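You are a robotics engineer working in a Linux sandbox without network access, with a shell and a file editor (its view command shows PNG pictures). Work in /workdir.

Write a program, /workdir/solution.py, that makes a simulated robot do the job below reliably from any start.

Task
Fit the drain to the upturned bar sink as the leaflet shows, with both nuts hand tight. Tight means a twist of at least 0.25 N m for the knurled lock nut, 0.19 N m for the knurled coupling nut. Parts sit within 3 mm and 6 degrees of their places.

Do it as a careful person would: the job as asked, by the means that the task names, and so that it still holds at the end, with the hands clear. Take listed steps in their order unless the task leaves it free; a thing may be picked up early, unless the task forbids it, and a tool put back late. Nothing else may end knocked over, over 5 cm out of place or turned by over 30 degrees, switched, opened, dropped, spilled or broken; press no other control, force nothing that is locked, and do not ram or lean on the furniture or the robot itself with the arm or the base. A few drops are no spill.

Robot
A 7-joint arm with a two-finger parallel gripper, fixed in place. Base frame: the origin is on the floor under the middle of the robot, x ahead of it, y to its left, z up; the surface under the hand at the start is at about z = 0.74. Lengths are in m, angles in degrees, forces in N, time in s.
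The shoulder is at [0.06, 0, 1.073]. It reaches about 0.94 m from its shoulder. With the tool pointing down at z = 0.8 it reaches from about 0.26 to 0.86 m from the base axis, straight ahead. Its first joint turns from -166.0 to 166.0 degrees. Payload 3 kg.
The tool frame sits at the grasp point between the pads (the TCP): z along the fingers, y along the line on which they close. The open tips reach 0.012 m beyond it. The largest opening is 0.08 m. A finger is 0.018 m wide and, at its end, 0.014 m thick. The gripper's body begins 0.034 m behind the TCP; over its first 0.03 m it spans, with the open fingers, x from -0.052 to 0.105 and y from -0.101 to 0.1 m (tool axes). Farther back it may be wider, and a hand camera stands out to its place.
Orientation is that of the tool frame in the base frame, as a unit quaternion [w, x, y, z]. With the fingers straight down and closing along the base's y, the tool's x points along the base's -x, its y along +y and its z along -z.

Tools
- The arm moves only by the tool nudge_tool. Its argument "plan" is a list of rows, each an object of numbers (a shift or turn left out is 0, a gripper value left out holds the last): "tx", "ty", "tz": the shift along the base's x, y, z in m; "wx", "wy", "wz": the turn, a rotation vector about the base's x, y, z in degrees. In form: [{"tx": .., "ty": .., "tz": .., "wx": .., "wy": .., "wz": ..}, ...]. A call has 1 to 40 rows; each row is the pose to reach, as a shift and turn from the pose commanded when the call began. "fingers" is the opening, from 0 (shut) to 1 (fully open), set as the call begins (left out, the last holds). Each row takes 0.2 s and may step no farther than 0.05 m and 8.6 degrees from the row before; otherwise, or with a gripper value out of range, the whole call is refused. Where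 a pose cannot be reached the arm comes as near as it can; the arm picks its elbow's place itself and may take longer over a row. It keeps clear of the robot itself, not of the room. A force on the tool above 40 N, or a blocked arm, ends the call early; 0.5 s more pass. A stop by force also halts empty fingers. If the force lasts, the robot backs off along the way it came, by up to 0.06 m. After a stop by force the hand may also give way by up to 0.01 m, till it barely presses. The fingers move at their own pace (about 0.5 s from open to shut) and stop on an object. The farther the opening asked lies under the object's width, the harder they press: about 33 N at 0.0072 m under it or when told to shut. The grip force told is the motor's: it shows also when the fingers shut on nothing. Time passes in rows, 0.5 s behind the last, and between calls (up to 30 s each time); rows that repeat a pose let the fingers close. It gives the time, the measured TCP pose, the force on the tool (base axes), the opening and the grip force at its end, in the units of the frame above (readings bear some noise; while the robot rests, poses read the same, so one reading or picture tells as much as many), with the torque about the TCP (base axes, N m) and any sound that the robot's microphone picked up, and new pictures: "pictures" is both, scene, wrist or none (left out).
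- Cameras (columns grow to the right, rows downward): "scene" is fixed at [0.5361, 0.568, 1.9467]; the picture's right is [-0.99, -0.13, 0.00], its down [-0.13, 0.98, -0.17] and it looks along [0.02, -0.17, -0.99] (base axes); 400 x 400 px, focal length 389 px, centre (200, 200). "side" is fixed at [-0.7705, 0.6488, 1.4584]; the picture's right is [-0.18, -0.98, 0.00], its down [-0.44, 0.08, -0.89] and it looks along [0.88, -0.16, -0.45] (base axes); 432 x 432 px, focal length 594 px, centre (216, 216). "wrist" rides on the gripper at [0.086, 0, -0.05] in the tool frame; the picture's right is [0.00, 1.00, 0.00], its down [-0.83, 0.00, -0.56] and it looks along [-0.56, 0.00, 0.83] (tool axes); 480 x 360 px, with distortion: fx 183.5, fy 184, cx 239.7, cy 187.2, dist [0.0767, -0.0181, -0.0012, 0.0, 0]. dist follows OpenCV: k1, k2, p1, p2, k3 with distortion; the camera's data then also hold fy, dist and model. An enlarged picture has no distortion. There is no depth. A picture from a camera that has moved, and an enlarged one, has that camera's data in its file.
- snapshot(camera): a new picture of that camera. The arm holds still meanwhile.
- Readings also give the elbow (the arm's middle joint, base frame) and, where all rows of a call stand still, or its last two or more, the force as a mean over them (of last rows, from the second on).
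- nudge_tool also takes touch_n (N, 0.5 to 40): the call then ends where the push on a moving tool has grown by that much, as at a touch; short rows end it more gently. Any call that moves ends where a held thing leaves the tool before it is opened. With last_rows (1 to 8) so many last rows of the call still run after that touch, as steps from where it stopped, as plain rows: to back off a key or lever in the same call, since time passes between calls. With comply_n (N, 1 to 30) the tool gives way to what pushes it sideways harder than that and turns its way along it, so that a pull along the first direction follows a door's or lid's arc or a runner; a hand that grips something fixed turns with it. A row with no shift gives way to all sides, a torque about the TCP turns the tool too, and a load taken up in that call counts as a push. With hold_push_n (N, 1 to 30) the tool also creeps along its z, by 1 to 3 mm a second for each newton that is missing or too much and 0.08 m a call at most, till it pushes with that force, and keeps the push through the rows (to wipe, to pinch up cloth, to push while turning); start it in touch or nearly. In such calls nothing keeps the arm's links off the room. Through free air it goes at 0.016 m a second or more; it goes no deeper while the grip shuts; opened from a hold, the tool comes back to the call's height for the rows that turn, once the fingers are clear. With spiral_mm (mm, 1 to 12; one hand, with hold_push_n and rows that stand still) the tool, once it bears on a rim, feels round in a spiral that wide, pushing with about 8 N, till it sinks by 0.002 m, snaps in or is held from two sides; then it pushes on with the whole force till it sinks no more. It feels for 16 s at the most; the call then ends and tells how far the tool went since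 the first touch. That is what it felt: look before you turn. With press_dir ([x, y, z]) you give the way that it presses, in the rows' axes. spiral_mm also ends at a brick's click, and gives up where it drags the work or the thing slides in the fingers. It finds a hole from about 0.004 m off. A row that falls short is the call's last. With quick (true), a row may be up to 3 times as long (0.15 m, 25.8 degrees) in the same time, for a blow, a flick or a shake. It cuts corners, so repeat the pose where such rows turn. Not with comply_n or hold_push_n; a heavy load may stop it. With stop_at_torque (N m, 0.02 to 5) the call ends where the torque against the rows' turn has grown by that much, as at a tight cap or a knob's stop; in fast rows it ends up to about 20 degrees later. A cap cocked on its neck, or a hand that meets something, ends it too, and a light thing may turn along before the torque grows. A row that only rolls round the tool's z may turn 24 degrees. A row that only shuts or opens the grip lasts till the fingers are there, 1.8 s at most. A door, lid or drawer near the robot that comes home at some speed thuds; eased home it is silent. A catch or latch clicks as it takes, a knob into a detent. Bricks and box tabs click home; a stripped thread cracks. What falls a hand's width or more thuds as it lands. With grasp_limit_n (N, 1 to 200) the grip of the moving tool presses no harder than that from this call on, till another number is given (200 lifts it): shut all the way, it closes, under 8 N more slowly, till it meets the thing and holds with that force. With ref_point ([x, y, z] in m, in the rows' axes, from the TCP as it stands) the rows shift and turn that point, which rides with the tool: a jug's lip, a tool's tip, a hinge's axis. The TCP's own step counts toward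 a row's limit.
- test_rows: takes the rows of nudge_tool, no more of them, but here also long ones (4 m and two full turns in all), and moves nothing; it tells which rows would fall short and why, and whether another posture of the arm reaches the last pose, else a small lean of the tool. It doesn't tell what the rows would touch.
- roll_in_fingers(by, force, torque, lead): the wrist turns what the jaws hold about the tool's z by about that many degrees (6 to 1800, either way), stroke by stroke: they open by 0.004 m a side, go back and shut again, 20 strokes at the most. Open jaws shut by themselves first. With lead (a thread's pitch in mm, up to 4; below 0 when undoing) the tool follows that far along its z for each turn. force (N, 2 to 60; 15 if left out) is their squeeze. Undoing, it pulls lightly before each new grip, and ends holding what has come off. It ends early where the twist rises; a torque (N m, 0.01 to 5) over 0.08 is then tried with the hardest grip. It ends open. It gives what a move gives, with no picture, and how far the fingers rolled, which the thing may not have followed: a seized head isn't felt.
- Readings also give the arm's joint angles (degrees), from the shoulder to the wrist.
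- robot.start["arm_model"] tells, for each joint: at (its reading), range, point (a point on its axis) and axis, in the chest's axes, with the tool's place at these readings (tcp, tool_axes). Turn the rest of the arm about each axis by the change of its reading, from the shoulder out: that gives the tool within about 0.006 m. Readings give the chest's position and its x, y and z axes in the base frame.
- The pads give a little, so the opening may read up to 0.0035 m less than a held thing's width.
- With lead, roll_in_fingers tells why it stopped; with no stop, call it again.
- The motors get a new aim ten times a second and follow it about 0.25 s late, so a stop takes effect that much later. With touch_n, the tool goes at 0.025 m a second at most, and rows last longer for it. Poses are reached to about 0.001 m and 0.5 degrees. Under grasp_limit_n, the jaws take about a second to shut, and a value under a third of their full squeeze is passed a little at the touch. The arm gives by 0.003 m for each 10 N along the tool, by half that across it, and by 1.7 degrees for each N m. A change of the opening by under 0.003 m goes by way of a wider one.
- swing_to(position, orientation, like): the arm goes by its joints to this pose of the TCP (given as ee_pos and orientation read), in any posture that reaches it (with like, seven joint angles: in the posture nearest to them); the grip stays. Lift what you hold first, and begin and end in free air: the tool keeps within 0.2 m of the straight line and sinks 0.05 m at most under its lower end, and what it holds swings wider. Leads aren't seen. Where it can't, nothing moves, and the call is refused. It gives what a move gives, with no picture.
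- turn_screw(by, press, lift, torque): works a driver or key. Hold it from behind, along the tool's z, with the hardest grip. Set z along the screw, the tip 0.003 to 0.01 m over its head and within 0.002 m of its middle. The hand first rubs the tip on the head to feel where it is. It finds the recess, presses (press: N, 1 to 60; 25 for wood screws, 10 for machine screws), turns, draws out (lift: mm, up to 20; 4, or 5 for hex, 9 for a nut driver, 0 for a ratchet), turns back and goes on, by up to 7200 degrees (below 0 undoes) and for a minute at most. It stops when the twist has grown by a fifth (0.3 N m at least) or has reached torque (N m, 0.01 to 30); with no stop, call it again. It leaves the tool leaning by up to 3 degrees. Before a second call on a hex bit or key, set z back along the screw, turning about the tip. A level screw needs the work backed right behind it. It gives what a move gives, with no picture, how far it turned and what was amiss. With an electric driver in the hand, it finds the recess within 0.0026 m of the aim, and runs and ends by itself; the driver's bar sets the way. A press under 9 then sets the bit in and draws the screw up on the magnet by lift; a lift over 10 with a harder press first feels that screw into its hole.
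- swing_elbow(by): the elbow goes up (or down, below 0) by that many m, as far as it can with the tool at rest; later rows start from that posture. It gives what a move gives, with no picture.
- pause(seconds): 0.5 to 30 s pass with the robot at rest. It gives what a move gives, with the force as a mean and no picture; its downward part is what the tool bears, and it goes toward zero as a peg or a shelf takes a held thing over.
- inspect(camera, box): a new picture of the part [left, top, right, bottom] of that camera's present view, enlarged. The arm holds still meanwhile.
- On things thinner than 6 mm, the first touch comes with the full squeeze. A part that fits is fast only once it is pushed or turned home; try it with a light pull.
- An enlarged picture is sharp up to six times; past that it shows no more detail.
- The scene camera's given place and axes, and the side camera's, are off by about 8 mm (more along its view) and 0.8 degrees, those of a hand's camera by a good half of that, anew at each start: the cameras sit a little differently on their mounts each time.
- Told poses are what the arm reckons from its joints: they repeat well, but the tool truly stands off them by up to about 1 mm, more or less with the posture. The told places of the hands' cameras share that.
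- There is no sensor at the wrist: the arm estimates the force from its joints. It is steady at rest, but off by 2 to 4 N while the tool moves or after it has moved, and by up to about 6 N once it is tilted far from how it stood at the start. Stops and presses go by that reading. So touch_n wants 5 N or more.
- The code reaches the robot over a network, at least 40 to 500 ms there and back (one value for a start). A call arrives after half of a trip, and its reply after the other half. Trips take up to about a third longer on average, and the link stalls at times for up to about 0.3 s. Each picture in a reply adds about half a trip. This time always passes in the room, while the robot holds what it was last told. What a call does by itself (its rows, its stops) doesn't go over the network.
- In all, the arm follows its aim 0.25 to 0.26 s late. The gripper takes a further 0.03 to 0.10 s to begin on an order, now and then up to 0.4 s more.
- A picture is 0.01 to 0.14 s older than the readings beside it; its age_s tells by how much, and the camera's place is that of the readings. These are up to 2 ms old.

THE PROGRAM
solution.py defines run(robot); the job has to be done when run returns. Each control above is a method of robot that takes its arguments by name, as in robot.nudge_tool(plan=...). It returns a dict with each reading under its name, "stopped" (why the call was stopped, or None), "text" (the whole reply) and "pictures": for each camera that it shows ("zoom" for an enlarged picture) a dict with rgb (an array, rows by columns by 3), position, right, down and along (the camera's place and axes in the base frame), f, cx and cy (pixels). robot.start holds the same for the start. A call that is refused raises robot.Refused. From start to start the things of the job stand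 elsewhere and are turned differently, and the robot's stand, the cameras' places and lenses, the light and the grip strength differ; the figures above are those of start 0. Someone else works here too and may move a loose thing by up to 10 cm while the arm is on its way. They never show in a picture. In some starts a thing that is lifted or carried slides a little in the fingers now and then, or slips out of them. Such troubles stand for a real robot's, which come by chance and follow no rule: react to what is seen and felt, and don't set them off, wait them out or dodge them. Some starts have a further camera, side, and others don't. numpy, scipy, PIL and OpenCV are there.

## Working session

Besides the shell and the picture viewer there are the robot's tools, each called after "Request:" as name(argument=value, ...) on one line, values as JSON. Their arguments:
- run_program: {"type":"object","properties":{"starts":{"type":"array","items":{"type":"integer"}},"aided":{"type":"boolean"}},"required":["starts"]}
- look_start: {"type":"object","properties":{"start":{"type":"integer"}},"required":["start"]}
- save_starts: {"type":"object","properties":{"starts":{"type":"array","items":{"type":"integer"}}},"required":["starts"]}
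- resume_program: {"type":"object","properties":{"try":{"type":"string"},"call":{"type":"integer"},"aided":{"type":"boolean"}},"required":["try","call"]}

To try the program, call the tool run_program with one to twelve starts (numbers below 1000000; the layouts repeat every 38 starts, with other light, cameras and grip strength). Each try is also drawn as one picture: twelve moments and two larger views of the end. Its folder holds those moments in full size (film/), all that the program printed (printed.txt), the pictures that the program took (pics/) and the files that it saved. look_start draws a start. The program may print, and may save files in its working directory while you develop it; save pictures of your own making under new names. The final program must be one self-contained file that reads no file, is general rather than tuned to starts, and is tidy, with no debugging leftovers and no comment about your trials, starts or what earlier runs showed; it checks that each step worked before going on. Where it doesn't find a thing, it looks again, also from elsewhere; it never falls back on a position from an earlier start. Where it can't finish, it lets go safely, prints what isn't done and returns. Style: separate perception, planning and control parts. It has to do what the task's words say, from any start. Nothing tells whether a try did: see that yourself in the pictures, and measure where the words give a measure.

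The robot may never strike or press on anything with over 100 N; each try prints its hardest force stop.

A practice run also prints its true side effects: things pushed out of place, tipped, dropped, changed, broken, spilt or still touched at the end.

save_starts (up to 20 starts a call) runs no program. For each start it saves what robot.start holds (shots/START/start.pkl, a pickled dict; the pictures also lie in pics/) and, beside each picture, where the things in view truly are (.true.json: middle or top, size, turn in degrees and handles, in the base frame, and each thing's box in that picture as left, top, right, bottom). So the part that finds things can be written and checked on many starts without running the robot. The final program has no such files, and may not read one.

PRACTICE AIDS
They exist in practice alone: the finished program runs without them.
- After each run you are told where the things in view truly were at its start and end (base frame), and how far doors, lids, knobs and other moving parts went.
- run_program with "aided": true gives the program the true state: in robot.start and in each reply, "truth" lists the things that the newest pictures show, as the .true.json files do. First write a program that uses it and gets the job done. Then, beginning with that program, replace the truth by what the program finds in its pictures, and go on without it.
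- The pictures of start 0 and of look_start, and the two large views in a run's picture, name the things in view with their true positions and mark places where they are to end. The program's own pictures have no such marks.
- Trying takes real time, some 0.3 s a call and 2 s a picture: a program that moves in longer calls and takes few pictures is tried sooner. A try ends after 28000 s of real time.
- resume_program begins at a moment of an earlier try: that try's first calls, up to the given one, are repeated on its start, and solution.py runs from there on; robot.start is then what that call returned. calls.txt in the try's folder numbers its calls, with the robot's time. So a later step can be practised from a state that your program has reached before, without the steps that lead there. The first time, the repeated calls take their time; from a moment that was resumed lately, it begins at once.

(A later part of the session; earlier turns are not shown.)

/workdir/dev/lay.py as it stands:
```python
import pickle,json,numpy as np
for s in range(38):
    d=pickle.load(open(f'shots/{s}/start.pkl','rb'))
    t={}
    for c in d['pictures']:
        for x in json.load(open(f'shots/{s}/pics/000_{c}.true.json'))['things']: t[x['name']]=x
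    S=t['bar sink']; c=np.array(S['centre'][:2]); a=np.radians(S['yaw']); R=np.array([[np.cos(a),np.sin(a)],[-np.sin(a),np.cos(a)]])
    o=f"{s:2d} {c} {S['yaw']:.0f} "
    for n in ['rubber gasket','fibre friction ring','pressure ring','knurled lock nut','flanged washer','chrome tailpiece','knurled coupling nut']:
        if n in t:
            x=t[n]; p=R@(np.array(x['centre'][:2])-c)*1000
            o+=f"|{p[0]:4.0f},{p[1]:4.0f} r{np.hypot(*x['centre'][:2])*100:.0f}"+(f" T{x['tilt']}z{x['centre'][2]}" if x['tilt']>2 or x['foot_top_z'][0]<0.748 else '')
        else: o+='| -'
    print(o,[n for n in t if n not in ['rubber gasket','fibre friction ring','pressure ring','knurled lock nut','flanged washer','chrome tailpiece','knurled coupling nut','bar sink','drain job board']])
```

Request:
run_program(starts=[0], aided=true)

```text
start 0: the program ran to its end; ended at 46 s after 47 calls; force stops 0; side effects: none; picture: runs/003_start0/film.png
truly, at the start (base frame, m): rubber gasket middle [0.237, 0.619, 0.759], turned -45.0 degrees; fibre friction ring middle [0.173, 0.711, 0.758], turned -45.0 degrees; pressure ring middle [0.354, 0.645, 0.753], turned -140.0 degrees; flanged washer middle [0.612, 0.3, 0.758], turned -147.0 degrees; chrome tailpiece middle [0.523, 0.303, 0.794], turned -41.0 degrees; knurled lock nut middle [0.317, 0.772, 0.755], turned -99.0 degrees; knurled coupling nut middle [0.768, 0.354, 0.757], turned -105.0 degrees; bar sink middle [0.463, 0.491, 0.828], turned -45.0 degrees
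truly, at the end (base frame, m): rubber gasket middle [0.237, 0.619, 0.759], turned -45.0 degrees; fibre friction ring middle [0.173, 0.711, 0.758], turned -45.0 degrees; pressure ring middle [0.354, 0.645, 0.753], turned -140.0 degrees; flanged washer middle [0.612, 0.3, 0.758], turned -147.0 degrees; chrome tailpiece middle [0.523, 0.303, 0.794], turned -41.0 degrees; knurled lock nut middle [0.317, 0.772, 0.755], turned -99.0 degrees; knurled coupling nut middle [0.768, 0.354, 0.757], turned -105.0 degrees; bar sink middle [0.463, 0.491, 0.828], turned -45.0 degrees; drain job board middle [0.456, 0.484, 0.749], turned -45.0 degrees
57.7, -4.3, 39.5, 3.8, 82.9, -21.3]
elbow: [0.341, 0.1329, 1.1732]
joints allow a turn about the tool's z of: [140.0, -190.0]
chest position: [0.0002, -0.0, 1.0731]
chest axes: [[1.0, 0.0, -0.0001], [0.0, 1.0, 0.0], [0.0001, 0.0, 1.0]]
t: 45.0
ee_pos: [0.4726, 0.4673, 0.9998]
orientation: [0.001, -0.382, 0.924, 0.0]
contact_force: [-0.3, -0.3, -0.1]
moment: [-0.04, -0.06, -0.09]
finger_gap: 0.08
gripper_force: 0.0
joint angles: [48.9, 16.8, -0.4, 107.0, 0.1, 56.2, 3.6]
elbow: [0.172, 0.1281, 1.3521]
joints allow a turn about the tool's z of: [120.0, -220.0]
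chest position: [0.0001, -0.0001, 1.0731]
chest axes: [[1.0, 0.0001, 0.0], [-0.0001, 1.0, 0.0001], [0.0, -0.0001, 1.0]]
t: 45.8
ee_pos: [0.473, 0.4684, 0.9675]
orientation: [0.0, -0.383, 0.924, 0.001]
contact_force: [0.1, 1.4, 0.2]
moment: [-0.32, -0.1, 0.04]
finger_gap: 0.08
gripper_force: 0.1
joint angles: [48.6, 19.2, -0.1, 108.5, 0.2, 52.2, 3.5]
elbow: [0.1802, 0.1362, 1.3441]
joints allow a turn about the tool's z of: [120.0, -220.0]
chest position: [0.0001, 0.0001, 1.0731]
chest axes: [[1.0, 0.0, 0.0], [0.0, 1.0, -0.0001], [0.0, 0.0001, 1.0]]
bar sink 2.95 times; it has an f, cx and cy of its own [{'name': 'rubber gasket', 'centre': [0.237, 0.619, 0.759], 'size': [0.058, 0.058, 0.004], 'yaw': -45.0, 'tilt': 0, 'foot_top_z': [0.757, 0.76]}, {'name': 'fibre friction ring', 'centre': [0.173, 0.711, 0.758], 'size': [0.058, 0.058, 0.002], 'yaw': -45.0, 'tilt': 0, 'foot_top_z': [0.757, 0.759]}, {'name': 'pressure ring', 'centre': [0.354, 0.645, 0.753], 'size': [0.058, 0.058, 0.009], 'yaw': -140.0, 'tilt': 0, 'foot_top_z': [0.749, 0.758]}, {'name': 'flanged washer', 'centre': [0.612, 0.3, 0.758], 'size': [0.036, 0.036, 0.018], 'yaw': -147.0, 'tilt': 2, 'foot_top_z': [0.749, 0.768]}, {'name': 'chrome tailpiece', 'centre': [0.523, 0.303, 0.794], 'size': [0.036, 0.036, 0.09], 'yaw': -41.0, 'tilt': 0, 'foot_top_z': [0.749, 0.839]}, {'name': 'knurled lock nut', 'centre': [0.317, 0.772, 0.755], 'size': [0.057, 0.057, 0.013], 'yaw': -99.0, 'tilt': 0, 'foot_top_z': [0.749, 0.762]}, {'name': 'knurled coupling nut', 'centre': [0.768, 0.354, 0.757], 'size': [0.048, 0.048, 0.016], 'yaw': -105.0, 'tilt': 0, 'foot_top_z': [0.749, 0.765]}, {'name': 'bar sink', 'centre': [0.463, 0.491, 0.828], 'size': [0.28, 0.28, 0.158], 'yaw': -45.0, 'tilt': 0, 'foot_top_z': [0.749, 0.907]}, {'name': 'drain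 job board', 'centre': [0.456, 0.484, 0.749], 'size': [0.88, 0.34, 0.018], 'yaw': -45.0, 'tilt': 0, 'foot_top_z': [0.74, 0.758]}]
```

```bash
cd /workdir; ls runs/003_start0 runs/003_start0/pics; head -c 3500 runs/003_start0/printed.txt; head -20 runs/003_start0/calls.txt
```

```text
runs/003_start0:
calls.txt
film
film.png
pics
printed.txt
solution.py

runs/003_start0/pics:
000_scene.json
000_scene.png
000_side.json
000_side.png
000_wrist.json
000_wrist.png
002_wrist.json
002_wrist.png
003_zoom.json
003_zoom.png
004_zoom.json
004_zoom.png
005_zoom.json
005_zoom.png
006_zoom.json
006_zoom.png
007_zoom.json
007_zoom.png
012_wrist.json
012_wrist.png
013_zoom.json
013_zoom.png
018_wrist.json
018_wrist.png
019_zoom.json
019_zoom.png
023_wrist.json
023_wrist.png
024_zoom.json
024_zoom.png
029_wrist.json
029_wrist.png
030_zoom.json
030_zoom.png
035_wrist.json
035_wrist.png
036_zoom.json
036_zoom.png
041_wrist.json
041_wrist.png
042_zoom.json
042_zoom.png
047_wrist.json
047_wrist.png
048_zoom.json
048_zoom.png
053_wrist.json
053_wrist.png
054_zoom.json
054_zoom.png
dict_keys(['stopped', 'text', 't', 'ee_pos', 'orientation', 'contact_force', 'moment', 'finger_gap', 'gripper_force', 'joint angles', 'elbow', 'chest position', 'chest axes', 'truth', 'pictures', 'arm_model']) ['Refused', 'start']
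t: 3.1
ee_pos: [0.6966, 0.4268, 1.0795]
orientation: [0.081, -0.382, 0.92, 0.033]
contact_force: [-0.1, 0.1, 0.3]
moment: [-0.39, -0.01, 0.16]
finger_gap: 0.08
gripper_force: 0.1
joint angles: [39.7, 36.1, -9.4, 68.1, 8.2, 66.5, -15.2]
elbow: [0.2629, 0.1508, 1.2799]
joints allow a turn about the tool's z of: [140.0, -210.0]
chest position: [0.0002, -0.0001, 1.0731]
chest axes: [[1.0, -0.0001, 0.0], [0.0001, 1.0, 0.0], [0.0, 0.0, 1.0]]
dict_keys(['stopped', 'text', 'taken', 'truth', 'pictures']) taken
1.62 times; it has an f, cx and cy of its own {'position': array([0.6309, 0.3607, 1.1149]), 'right': array([-0.708 ,  0.7062, -0.0009]), 'down': array([0.5053, 0.5075, 0.6979]), 'along': array([ 0.4933,  0.4937, -0.7162]), 'f': 297.3, 'cx': 239.4, 'cy': 91.5, 'age_s': 0.014, 'rgb': (358, 480, 3)}
{'position': array([0.6308, 0.3607, 1.1148]), 'right': array([-0.7078,  0.7065, -0.0011]), 'down': array([0.5053, 0.5074, 0.698 ]), 'along': array([ 0.4936,  0.4935, -0.7161]), 'f': 557.0, 'cx': 386.7, 'cy': 81.9, 'age_s': 0.015, 'rgb': (358, 480, 3)}
{'position': array([0.6307, 0.3608, 1.1148]), 'right': array([-0.7076,  0.7066, -0.0013]), 'down': array([0.5053, 0.5073, 0.6981]), 'along': array([ 0.4939,  0.4934, -0.716 ]), 'f': 557.0, 'cx': 91.3, 'cy': 81.9, 'age_s': 0.039, 'rgb': (358, 480, 3)}
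{'position': array([0.6307, 0.3608, 1.1149]), 'right': array([-0.7075,  0.7067, -0.0014]), 'down': array([0.5052, 0.5072, 0.6983]), 'along': array([ 0.4941,  0.4934, -0.7158]), 'f': 580.2, 'cx': 392.4, 'cy': -162.3, 'age_s': 0.029, 'rgb': (358, 480, 3)}
{'position': array([0.6304, 0.3605, 1.1148]), 'right': array([-0.7074,  0.7068, -0.0017]), 'down': array([0.5051, 0.5071, 0.6983]), 'along': array([ 0.4944,  0.4931, -0.7158]), 'f': 580.2, 'cx': 85.7, 'cy': -162.3, 'age_s': 0.029, 'rgb': (358, 480, 3)}
t: 4.8
ee_pos: [0.6971, 0.4272, 1.0]
orientation: [0.082, -0.381, 0.92, 0.032]
contact_force: [-0.9, 0.4, -0.2]
moment: [-0.18, -0.13, 0.21]
finger_gap: 0.08
gripper_force: 0.0
joint angles: [39.6, 38.5, -8.4, 75.8, 8.5, 56.2, -15.7]
elbow: [0.269, 0.157, 1.269]
joints allow a turn about the tool's z of: [150.0, -210.0]
chest position: [0.0001, -0.0, 1.0731]
chest axes: [[1.0, 0.0, 0.0], [0.0, 1.0, 0.0], [0.0, 0.0, 1.0]]
t: 8.0
ee_pos: [0.2372, 0.6192, 0.9997]
orientation: [0.0, -0.382, 0.924, 0.0]
contact_force: [1.0, -0.2, 0.5]
moment: [0.03, -0.06, 0.05]
finger_gap: 0.08
gripper_force: 0.1
joint angles: [72.7, 20.3, 1.5, 101.8, -0.7, 57.9, 29.6]
elbow: [0.1141, 0.179, 1.341]
joints allow a turn about the tool's z of: [90.0, -270.0]
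chest position: [0.0002, -0.0, 1.0731]
chest axes: [[1.0, 0.0001, -0.0001], [-0.0001, 1.0, 0.0], [0.0001, 0.0, 1.0]]
t: 9.3
ee_pos: [0.237, 0.6195, 0.8703]
orientation: [0.0, -0.383, 0.924, 0.001]
contact_force: [0.9, 0.8, 0.4]
moment: [-0.29, 0.19, 0.08]
finger_gap: 0.08
gripper_force: 0.1
joint angles: [73.8, 31.0, 0.3, 105.9, 0.0, 43.0, 29.1]
elbow: [0.1249, 0.2239, 1.3009]
joints allow a turn about the tool's z of: [120.0, -270.0]
chest position: [0.0001, -0.0001, 1.0731]
chest axes: [[1.0, 0.0, 0.0], [0.0, 1.0, 0.0001], [0.0, -0.0001, 1.0]]
rubber gasket 3.30 times; it has an f, cx and cy of its own [{'name': 'rubber gasket', 'centre': [0.237, 0.619, 0.759], 'size': [0.058, 0.058, 0.004], 'yaw':1 3.1 s nudge_tool
2 3.1 s snapshot
3 3.2 s inspect
4 3.3 s inspect
5 3.4 s inspect
6 3.5 s inspect
7 3.6 s inspect
8 4.8 s nudge_tool
9 8.0 s nudge_tool
10 9.3 s nudge_tool
11 9.4 s snapshot
12 9.5 s inspect
13 10.9 s nudge_tool
14 12.1 s nudge_tool
15 13.5 s nudge_tool
16 13.5 s snapshot
17 13.6 s inspect
18 15.0 s nudge_tool
19 16.6 s nudge_tool
20 18.0 s nudge_tool
```

View /workdir/runs/003_start0/pics/003_zoom.png

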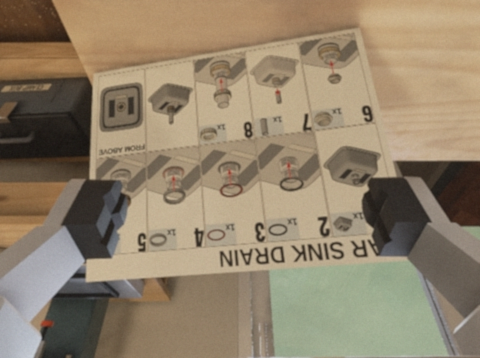

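```bash
cd /workdir; cat > dev/mont.py <<'E'
import sys,cv2,numpy as np,os
def mont(out,files,cols,scale=1.0,label=True):
    ims=[]
    for f in files:
        im=cv2.imread(f) if isinstance(f,str) else f
        if scale!=1: im=cv2.resize(im,None,fx=scale,fy=scale,interpolation=cv2.INTER_CUBIC if scale>1 else cv2.INTER_AREA)
        if label and isinstance(f,str): cv2.putText(im,os.path.basename(f)[:-4],(3,12),0,0.45,(0,0,255),1)
        ims.append(im)
    H=max(i.shape[0] for i in ims);W=max(i.shape[1] for i in ims)
    rows=(len(ims)+cols-1)//cols
    o=np.zeros((H*rows,W*cols,3),np.uint8)
    for k,i in enumerate(ims): o[k//cols*H:k//cols*H+i.shape[0],k%cols*W:k%cols*W+i.shape[1]]=i
    cv2.imwrite(out,o)
if __name__=='__main__':
    mont(sys.argv[1],sys.argv[4:],int(sys.argv[2]),float(sys.argv[3]))
E
P=runs/003_start0/pics; python3 dev/mont.py dev/a.png 2 1.6 $P/004_zoom.png $P/005_zoom.png $P/006_zoom.png $P/007_zoom.png;  python3 dev/mont.py dev/b.png 4 1 $P/0{13,19,24,30,36,42,48,54}_zoom.png
```

```text
(no output)
```

View /workdir/dev/a.png

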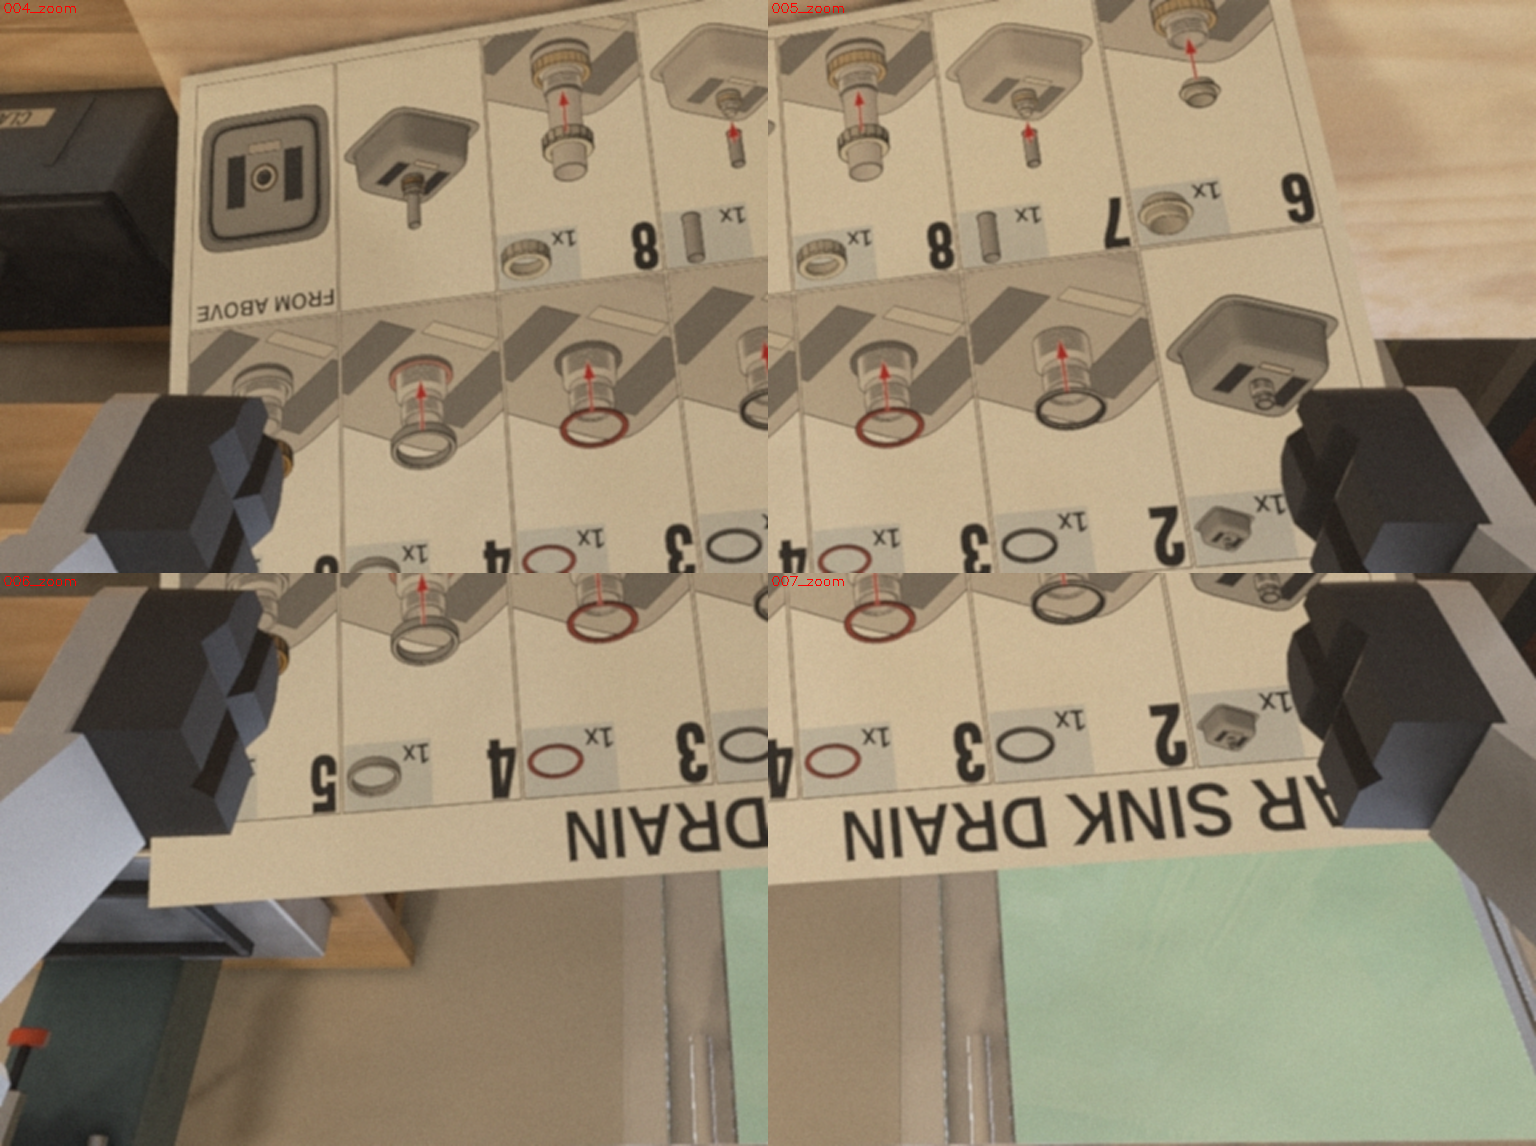

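View /workdir/dev/b.png

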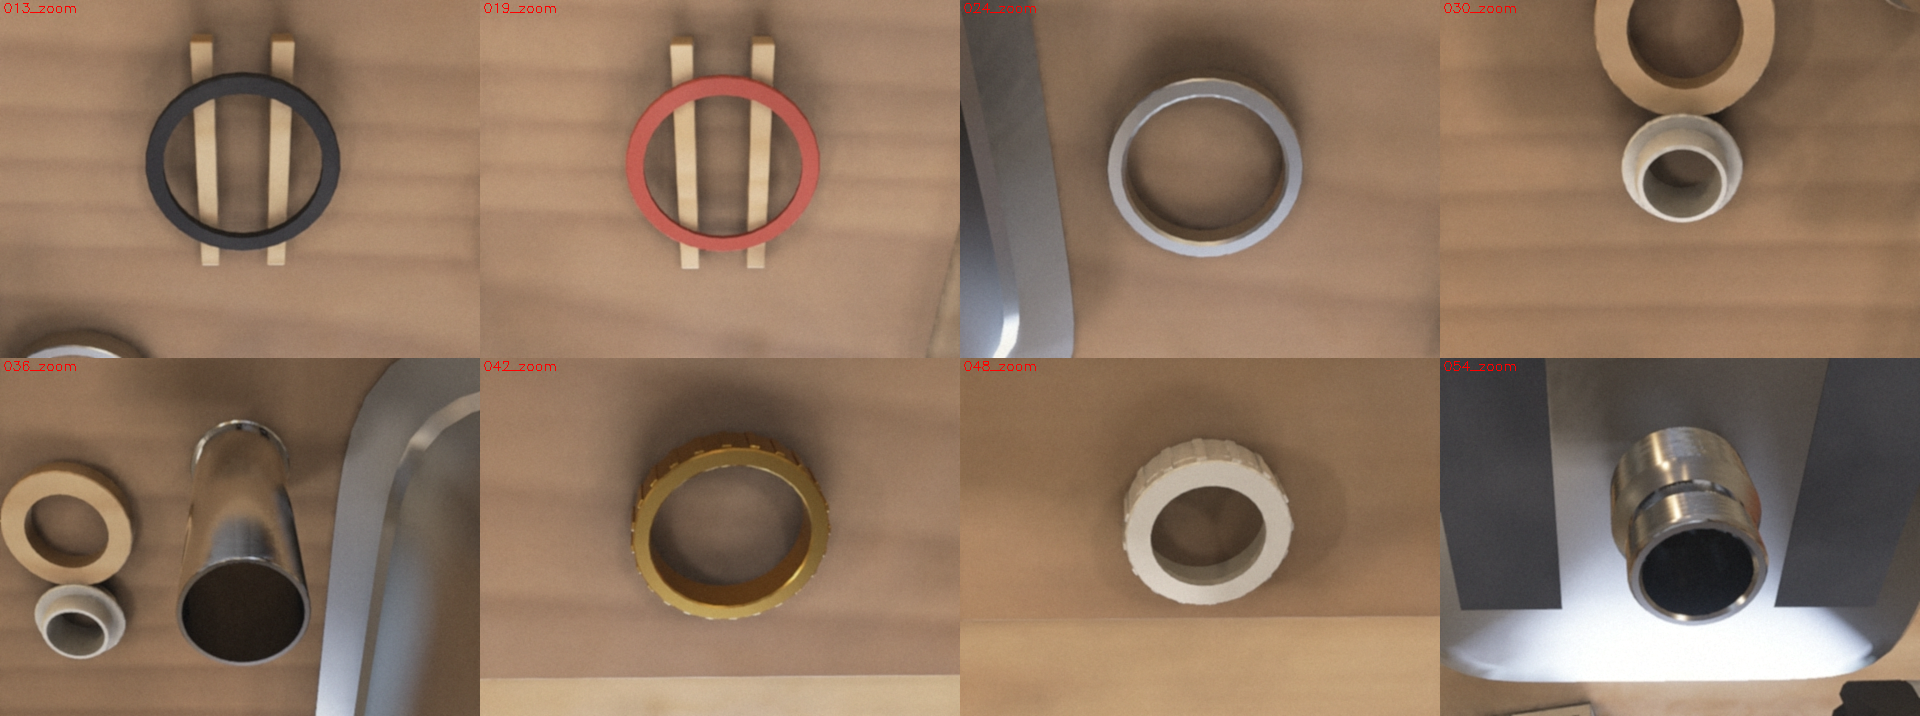

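```bash
cd /workdir; sed -i "s/    S=t\['bar sink'\];/    if 'bar sink' not in t: t['bar sink']=dict(centre=list(np.array(t['rubber gasket']['centre'][:2])+[0.2263,-0.1273]),yaw=-45)\n    S=t['bar sink'];/" dev/lay.py; python3 dev/lay.py | tail -26
cat > dev/base.py <<'E'
import numpy as np, pickle
from scipy.spatial.transform import Rotation as Rot
from PIL import Image
def R_of(q): return Rot.from_quat([q[1],q[2],q[3],q[0]])
class A:
    def __init__(s,r):
        s.r=r; s.last=r.start; s.p=np.array(r.start['ee_pos']); s.R=R_of(r.start['orientation'])
    def go(s,p,R,step=0.04,hold=0,**k):
        d=np.array(p)-s.p; w=(R*s.R.inv()).as_rotvec(degrees=True)
        n=int(max(1,np.ceil(np.linalg.norm(d)/step),np.ceil(np.linalg.norm(w)/8)))
        rows=[dict(zip(['tx','ty','tz','wx','wy','wz'],map(float,np.r_[d,w]*(i+1)/n))) for i in range(n)]
        rows+=[rows[-1]]*hold
        s.last=s.r.nudge_tool(plan=rows,**k); s.p=np.array(p); s.R=R
        s.show(); return s.last
    def show(s,r=None):
        l=r or s.last
        print('  t',l['t'],'p',l['ee_pos'],'want',np.round(s.p,4),'F',l['contact_force'],'M',l['moment'],'gap',l['finger_gap'],l['gripper_force'],'stop',l['stopped'], [x for x in l['text'].split('\n') if x.split(':')[0] not in ('t','ee_pos','orientation','contact_force','moment','finger_gap','gripper_force','joint angles','elbow','chest position','chest axes')])
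    def zoom(s,P,half,name=''):
        w=s.r.snapshot(camera='wrist')['pictures']['wrist'] if not hasattr(s,'cam') else None
        d=np.array(P)-w['position']; z=d@w['along']; x=w['cx']+w['f']*(d@w['right'])/z; y=w['cy']+w['f']*(d@w['down'])/z
        h=max(30,half/z*w['f'])
        r=s.r.inspect(camera='wrist',box=[max(0,int(x-h*4/3)),max(0,int(y-h)),min(480,int(x+h*4/3)),min(360,int(y+h))]); print(name,r['text'])
        return r
def down(yaw,pitch=0):
    return Rot.from_euler('z',yaw,degrees=True)*Rot.from_euler('y',-pitch,degrees=True)*Rot.from_quat([0,1,0,0])
E
cp dev/base.py solution.py; cat >> solution.py <<'E'
def run(robot):
    a=A(robot)
    T={t['name']:t for t in robot.start['truth']}
    c=np.array(T['bar sink']['centre'])
    u=np.array([1,-1,0])/2**.5; v=np.array([1,1,0])/2**.5
    p=c+0.21*u+0.12*v; p[2]=1.12
    a.go(p,down(45,22),hold=3)
    r=robot.snapshot(camera='wrist')
    for y in (110,160):
      for x in (150,205,260):
        r=robot.inspect(camera='wrist',box=[x,y,x+80,y+60])
    # side views
    p=c-0.06*v; p[2]=0.96
    a.go([*p[:2],1.1],down(45,0))
    a.go(p,down(45,20),hold=3)
    a.zoom([c[0],c[1],0.88],0.04,'spud')
    p=c-0.10*v; p[2]=0.91
    a.go(p,down(45,35),hold=3)
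    a.zoom([c[0],c[1],0.88],0.04,'spud')
    a.go([*p[:2],1.05],down(45,0))
    for n in ['flanged washer','chrome tailpiece','knurled coupling nut','pressure ring','knurled lock nut']:
        t=T[n]; q=np.array(t['centre'])
        d=-u if q@u>c@u else -v
        yaw=-45 if q@u>c@u else 45
        if n in('flanged washer',): yaw=20
        if n in('chrome tailpiece',): yaw=45
        if n=='knurled coupling nut': yaw=20
        d=-np.array([np.cos(np.radians(yaw)),np.sin(np.radians(yaw)),0])
        p=q+0.08*d; p[2]=0.87 if n!='chrome tailpiece' else 0.88
        a.go([*p[:2],1.05],down(yaw,30))
        a.go(p,down(yaw,30),hold=3)
        a.zoom(q,0.035 if n!='chrome tailpiece' else 0.06,n)
        a.go([*p[:2],1.05],down(yaw,30))
E
```

```text
12 [0.3923 0.4917] -45 |-250, -70 r64|-360, -49 r72|-271,  94 r80|-375,  85 r84| 205, -30 r61| 338,-114 r58| 317,  -1 r67 []
13 [0.357 0.385] -45 |-250, -69 r53|-361, -49 r61|-322,-153 r51|-192, 165 r72 T16z0.754| 335,  79 r68| 356, -35 r59| 186,-122 r44 []
14 [0.357 0.385] -45 |-250, -69 r53|-361, -49 r61|-213,  11 r58|-402,  93 r75| 281, -35 r55| 399, -58 r60| 207,  40 r60 []
15 [0.428 0.527] -45 |-250, -70 r68|-360, -50 r76|-244,  80 r82|-376,  76 r87| 399,  28 r78| 214,-161 r53| 325, -86 r64 []
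16 [0.392 0.421] -45 |-250, -70 r57|-359, -49 r65|-199,  41 r65|-346, 104 r77| 187,-100 r50| 317,  37 r68| 392,  33 r71 []
17 [0.463 0.491] -45 |-250, -69 r66|-361, -49 r73|-275,   5 r74|-348,  93 r85| 382,  65 r82| 251, 108 r82| 439, -21 r78 []
18 [0.322 0.421] -45 |-250, -71 r56|-360, -50 r64|-247,  70 r67|-285, 153 r77| 275,  40 r60| 282, 122 r68| 361,  32 r63 []
19 [0.428 0.456] -45 |-250, -70 r62|-360, -50 r69|-200,-168 r51|-389, 122 r85| 292, 107 r78| 216, 154 r80| 412, -35 r71 []
20 [0.463 0.421] -45 |-250, -70 r60|-360, -50 r66|-320,-153 r55|-363, 137 r83| 227,   1 r68| 315,  60 r77| 234,-165 r53 []
21 [0.3573 0.4557] -45 |-250, -70 r60|-360, -50 r68|-244,-168 r51|-322,  29 r72| 190,  71 r66| 326,-140 r50| 217,-112 r49 []
22 [0.499 0.527] -45 |-250, -71 r71|-360, -50 r77|-243,  33 r80|-272,-144 r65| 294,-105 r68| 420, -20 r81| 187, -54 r69 []
23 [0.428 0.456] -45 |-250, -70 r62|-360, -50 r69|-250,-158 r54|-199, 141 r80| 211,-134 r53| 334,-136 r58| 215,  59 r71 []
24 [0.4983 0.4557] -45 |-250, -70 r64|-360, -49 r71|-204, 119 r81|-314, 144 r87| 194,-122 r60| 281, 113 r85| 204, 128 r84 []
25 [0.428 0.456] -45 |-250, -70 r62|-360, -50 r69|-232,  78 r75|-269,-164 r54| 370, -46 r68| 281, -78 r61| 202, 134 r78 []
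26 [0.3923 0.4207] -45 |-250, -70 r57|-360, -49 r65|-213, 130 r74|-333,-151 r55| 382, -64 r63| 199, -82 r52| 369,   8 r68 []
27 [0.392 0.421] -45 |-250, -70 r57|-359, -49 r65|-341, 140 r80|-209,  18 r64| 372,-109 r58| 204,-151 r46| 218, -21 r59 []
28 [0.499 0.456] -45 |-250, -71 r64|-360, -50 r71|-206, 103 r80|-284,-143 r59| 259, 122 r85| 347,  59 r83| 261,-159 r59 []
29 [0.4633 0.4917] -45 |-250, -70 r66|-360, -50 r73|-359,-138 r66|-319, 145 r89| 281, -28 r70| 194,-148 r56| 335,-105 r65 []
30 [0.357 0.456] -45 |-250, -70 r60|-360, -50 r68|-242,  85 r73|-375,  51 r77| 407, -83 r60| 315, -42 r59| 214, 120 r71 []
31 [0.3573 0.4557] -45 |-250, -70 r60|-360, -50 r68|-201,-156 r50|-372, 135 r84| 328,  88 r71| 192,-126 r47| 317,  -5 r62 []
32 [0.428 0.456] -45 |-250, -70 r62|-360, -50 r69|-251, 162 r83 T17z0.753|-388,-136 r64| 368, -93 r64| 409,  39 r77| 256,-163 r52 []
33 [0.4983 0.5267] -45 |-250, -70 r71|-360, -49 r77|-232,  35 r80|-384,  41 r87| 211,-166 r59| 205,  29 r78| 389,  -5 r81 []
34 [0.499 0.456] -45 |-250, -71 r64|-360, -50 r71|-322,  76 r81|-416,  46 r82| 259,-143 r61| 204,   8 r72| 234, 144 r86 []
35 [0.428 0.456] -45 |-250, -70 r62|-360, -50 r69|-334,-154 r59|-199,  74 r73| 349,-103 r62| 217,  62 r71| 223,-153 r51 []
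36 [0.4983 0.3857] -45 |-250, -70 r58|-360, -49 r64|-258, 134 r78|-389,  84 r77| 292, 133 r84| 275,-117 r62| 211,  77 r76 []
37 [0.4283 0.3857] -45 |-250, -70 r55|-360, -50 r62|-404,  32 r71|-268, 153 r77| 210, -40 r59| 200,  74 r69| 403, -95 r65 []
```

Request:
run_program(starts=[0], aided=true)

```text
start 0: the program ran to its end; ended at 43 s after 41 calls; force stops 0; side effects: none; picture: runs/004_start0/film.png
truly, at the start (base frame, m): rubber gasket middle [0.237, 0.619, 0.759], turned -45.0 degrees; fibre friction ring middle [0.173, 0.711, 0.758], turned -45.0 degrees; pressure ring middle [0.354, 0.645, 0.753], turned -140.0 degrees; flanged washer middle [0.612, 0.3, 0.758], turned -147.0 degrees; chrome tailpiece middle [0.523, 0.303, 0.794], turned -41.0 degrees; knurled lock nut middle [0.317, 0.772, 0.755], turned -99.0 degrees; knurled coupling nut middle [0.768, 0.354, 0.757], turned -105.0 degrees; bar sink middle [0.463, 0.491, 0.828], turned -45.0 degrees
truly, at the end (base frame, m): rubber gasket middle [0.237, 0.619, 0.759], turned -45.0 degrees; fibre friction ring middle [0.173, 0.711, 0.758], turned -45.0 degrees; pressure ring middle [0.354, 0.645, 0.753], turned -140.0 degrees; flanged washer middle [0.612, 0.3, 0.758], turned -147.0 degrees; chrome tailpiece middle [0.523, 0.303, 0.794], turned -41.0 degrees; knurled lock nut middle [0.317, 0.772, 0.755], turned -99.0 degrees; knurled coupling nut middle [0.768, 0.354, 0.757], turned -105.0 degrees; bar sink middle [0.463, 0.491, 0.828], turned -45.0 degrees; crew t-shirt middle [0.116, 0.988, 0.786], its own corners (two of the hem, then the upper outer ends) [[0.207, 1.085, 0.746], [0.121, 0.972, 0.745], [0.111, 1.128, 0.748], [0.212, 1.006, 0.745]],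 the middle of its top edge [-0.001, 0.918, 0.752], 14% lying open; drain job board middle [0.456, 0.484, 0.749], turned -45.0 degrees
t 21.7 p [0.4664, 0.2466, 0.8803] want [0.4664 0.2464 0.88  ] F [0.7, 0.6, 0.6] M [-0.21, -0.07, 0.14] gap 0.08 0.1 stop None ['mean force: [0.59, 0.44, 0.31]', "joints allow a turn about the tool's z of: [210.0, -200.0]"]
chrome tailpiece 3.29 times; it has an f, cx and cy of its own
  t 24.1 p [0.466, 0.2462, 1.0498] want [0.4664 0.2464 1.05  ] F [-0.5, -0.6, -2.0] M [-0.11, -0.06, 0.18] gap 0.08 0.1 stop None ["joints allow a turn about the tool's z of: [180.0, -240.0]"]
  t 26.2 p [0.6923, 0.3271, 1.0495] want [0.6928 0.3266 1.05  ] F [-0.6, 1.6, -0.1] M [-0.22, 0.07, 0.02] gap 0.08 0.1 stop None ["joints allow a turn about the tool's z of: [140.0, -250.0]"]
  t 28.4 p [0.6928, 0.3263, 0.8697] want [0.6928 0.3266 0.87  ] F [0.6, 0.7, 1.3] M [-0.36, 0.15, 0.29] gap 0.08 0.0 stop None ['mean force: [0.65, 0.84, 0.93]', "joints allow a turn about the tool's z of: [160.0, -270.0]"]
knurled coupling nut 5.95 times; it has an f, cx and cy of its own
  t 30.4 p [0.6921, 0.3268, 1.0498] want [0.6928 0.3266 1.05  ] F [-1.0, 0.7, 0.1] M [-0.31, 0.06, 0.33] gap 0.08 0.0 stop None ["joints allow a turn about the tool's z of: [140.0, -250.0]"]
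  t 33.3 p [0.2972, 0.5887, 1.0505] want [0.2974 0.5884 1.05  ] F [-0.1, 0.8, -0.7] M [-0.43, -0.11, 0.19] gap 0.08 0.1 stop None ["joints allow a turn about the tool's z of: [70.0, -250.0]"]
  t 35.5 p [0.2969, 0.5885, 0.8704] want [0.2974 0.5884 0.87  ] F [0.3, 0.8, 0.3] M [-0.38, -0.02, 0.14] gap 0.08 0.0 stop None ['mean force: [0.29, 0.64, 0.11]', "joints allow a turn about the tool's z of: [140.0, -290.0]"]
pressure ring 6.02 times; it has an f, cx and cy of its own
  t 37.4 p [0.2972, 0.5878, 1.0498] want [0.2974 0.5884 1.05  ] F [-0.4, -0.4, -0.6] M [-0.03, -0.31, 0.25] gap 0.08 0.2 stop None ["joints allow a turn about the tool's z of: [70.0, -250.0]"]
  t 38.7 p [0.2599, 0.7158, 1.0496] want [0.2604 0.7154 1.05  ] F [-0.2, -0.3, -0.5] M [-0.09, -0.16, 0.13] gap 0.08 0.1 stop None ["joints allow a turn about the tool's z of: [110.0, -270.0]"]
  t 40.9 p [0.2599, 0.7156, 0.8701] want [0.2604 0.7154 0.87  ] F [0.2, -0.3, -0.4] M [-0.17, 0.02, 0.41] gap 0.08 0.0 stop None ['mean force: [0.2, -0.01, -0.21]', "joints allow a turn about the tool's z of: [120.0, -290.0]"]
knurled lock nut 5.93 times; it has an f, cx and cy of its own
  t 42.7 p [0.2605, 0.7151, 1.0492] want [0.2604 0.7154 1.05  ] F [-0.3, 0.7, -1.5] M [-0.35, -0.09, 0.17] gap 0.08 0.0 stop None ["joints allow a turn about the tool's z of: [110.0, -270.0]"]
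```

```bash
cd /workdir; P=runs/004_start0/pics; ls $P/*zoom.png; python3 - <<'E'
import sys; sys.path.insert(0,'dev')
from mont import *; import glob
f=sorted(glob.glob('runs/004_start0/pics/*zoom.png'))
mont('dev/a.png',[cv2.imread(x)[::-1,::-1].copy() for x in f[:6][::-1]],3,1.2)
mont('dev/b.png',f[6:],4,1)
E
```

```text
runs/004_start0/pics/003_zoom.png
runs/004_start0/pics/004_zoom.png
runs/004_start0/pics/005_zoom.png
runs/004_start0/pics/006_zoom.png
runs/004_start0/pics/007_zoom.png
runs/004_start0/pics/008_zoom.png
runs/004_start0/pics/013_zoom.png
runs/004_start0/pics/016_zoom.png
runs/004_start0/pics/022_zoom.png
runs/004_start0/pics/028_zoom.png
runs/004_start0/pics/034_zoom.png
runs/004_start0/pics/041_zoom.png
runs/004_start0/pics/047_zoom.png
```

View /workdir/dev/a.png

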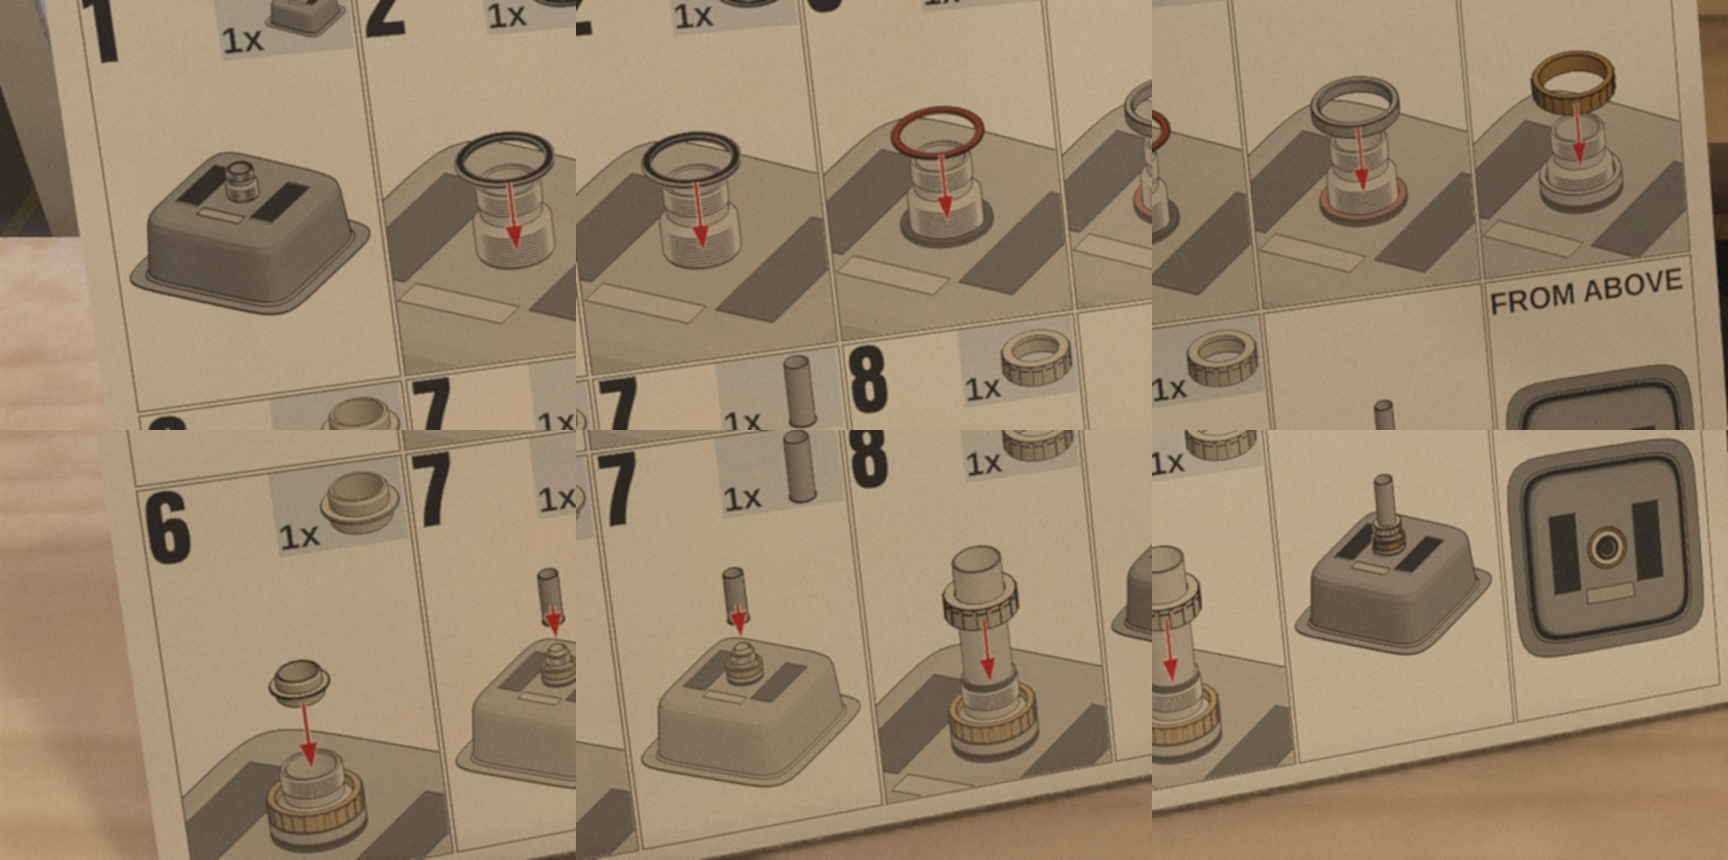

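View /workdir/dev/b.png

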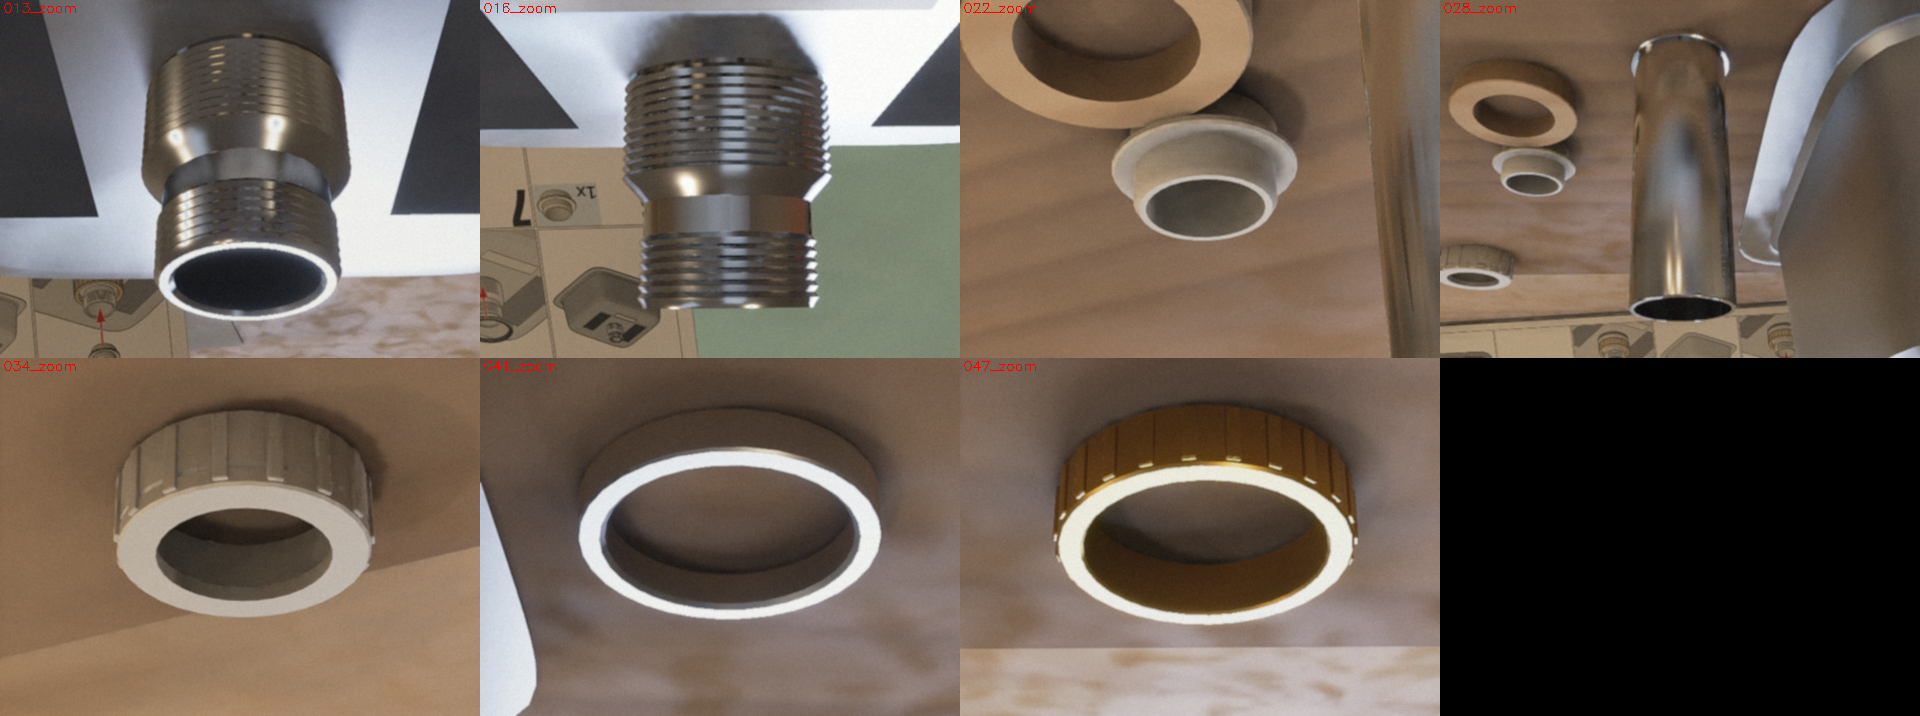

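```bash
cd /workdir; cp dev/base.py solution.py; cat >> solution.py <<'E'
def run(robot):
    a=A(robot)
    S=robot.start['pictures']['side']
    p=np.array([0.15,0.5,1.15])
    d=p-S['position']; yaw=np.degrees(np.arctan2(d[1],d[0]))
    def shot(P,half):
        d=np.array(P)-S['position']; z=d@S['along']; x=S['cx']+S['f']*(d@S['right'])/z; y=S['cy']+S['f']*(d@S['down'])/z
        h=half/z*S['f']
        r=robot.inspect(camera='side',box=[int(x-h),int(y-h),int(x+h),int(y+h)])
    p=np.array([0.15,0.5,1.2])
    for yw in (yaw+90,yaw):
        a.go(p,down(yw),hold=3)
        shot(p+[0,0,0.06],0.14); shot(p+[0,0,0.02],0.06)
    a.go(p,down(yaw+90),hold=3)
    R=Rot.from_rotvec(np.array([np.sin(np.radians(yaw)),-np.cos(np.radians(yaw)),0])*-15,degrees=True)*down(yaw+90)
    a.go(p,R,hold=3); shot(p+[0,0,0.06],0.14); shot(p+[0,0,0.02],0.06)
    a.go(p,R,hold=3,fingers=0.5)
    robot.inspect(camera='wrist',box=[120,200,360,360])
    a.go(p,R,hold=3,fingers=0.0)
    robot.inspect(camera='wrist',box=[180,230,300,320])
E
```

```text
(no output)
```

Request:
run_program(starts=[0], aided=true)

```text
start 0: the program crashed; ended at 3 s after 2 calls; force stops 0; side effects: none; picture: runs/005_start0/film.png
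truly, at the start (base frame, m): rubber gasket middle [0.237, 0.619, 0.759], turned -45.0 degrees; fibre friction ring middle [0.173, 0.711, 0.758], turned -45.0 degrees; pressure ring middle [0.354, 0.645, 0.753], turned -140.0 degrees; flanged washer middle [0.612, 0.3, 0.758], turned -147.0 degrees; chrome tailpiece middle [0.523, 0.303, 0.794], turned -41.0 degrees; knurled lock nut middle [0.317, 0.772, 0.755], turned -99.0 degrees; knurled coupling nut middle [0.768, 0.354, 0.757], turned -105.0 degrees; bar sink middle [0.463, 0.491, 0.828], turned -45.0 degrees
truly, at the end (base frame, m): rubber gasket middle [0.237, 0.619, 0.759], turned -45.0 degrees; fibre friction ring middle [0.173, 0.711, 0.758], turned -45.0 degrees; pressure ring middle [0.354, 0.645, 0.753], turned -140.0 degrees; flanged washer middle [0.612, 0.3, 0.758], turned -147.0 degrees; chrome tailpiece middle [0.523, 0.303, 0.794], turned -41.0 degrees; knurled lock nut middle [0.317, 0.772, 0.755], turned -99.0 degrees; knurled coupling nut middle [0.768, 0.354, 0.757], turned -105.0 degrees
  t 3.4 p [0.1499, 0.5005, 1.1998] want [0.15 0.5  1.2 ] F [0.8, -0.8, 1.2] M [-0.05, -0.05, 0.03] gap 0.08 0.0 stop None ['mean force: [0.82, -0.77, 1.04]', "joints allow a turn about the tool's z of: [120.0, -210.0]"]
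Traceback (most recent call last):
  File "solution.py", line 38, in run
    shot(p+[0,0,0.06],0.14); shot(p+[0,0,0.02],0.06)
    ~~~~^^^^^^^^^^^^^^^^^^^
  File "solution.py", line 34, in shot
    r=robot.inspect(camera='side',box=[int(x-h),int(y-h),int(x+h),int(y+h)])
Refused: -30 is not a number from 0 to 432
```

```bash
cd /workdir; python3 dev/mont.py dev/a.png 4 1.1 runs/005_start0/pics/*zoom.png
```

```text
[ WARN:0@0.008] global loadsave.cpp:275 findDecoder imread_('runs/005_start0/pics/*zoom.png'): can't open/read file: check file path/integrity
Traceback (most recent call last):
  File "/workdir/dev/mont.py", line 15, in <module>
    mont(sys.argv[1],sys.argv[4:],int(sys.argv[2]),float(sys.argv[3]))
    ~~~~^^^^^^^^^^^^^^^^^^^^^^^^^^^^^^^^^^^^^^^^^^^^^^^^^^^^^^^^^^^^^^
  File "/workdir/dev/mont.py", line 6, in mont
    if scale!=1: im=cv2.resize(im,None,fx=scale,fy=scale,interpolation=cv2.INTER_CUBIC if scale>1 else cv2.INTER_AREA)
                    ~~~~~~~~~~^^^^^^^^^^^^^^^^^^^^^^^^^^^^^^^^^^^^^^^^^^^^^^^^^^^^^^^^^^^^^^^^^^^^^^^^^^^^^^^^^^^^^^^^
cv2.error: OpenCV(4.12.0) /io/opencv/modules/imgproc/src/resize.cpp:4208: error: (-215:Assertion failed) !ssize.empty() in function 'resize'
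```

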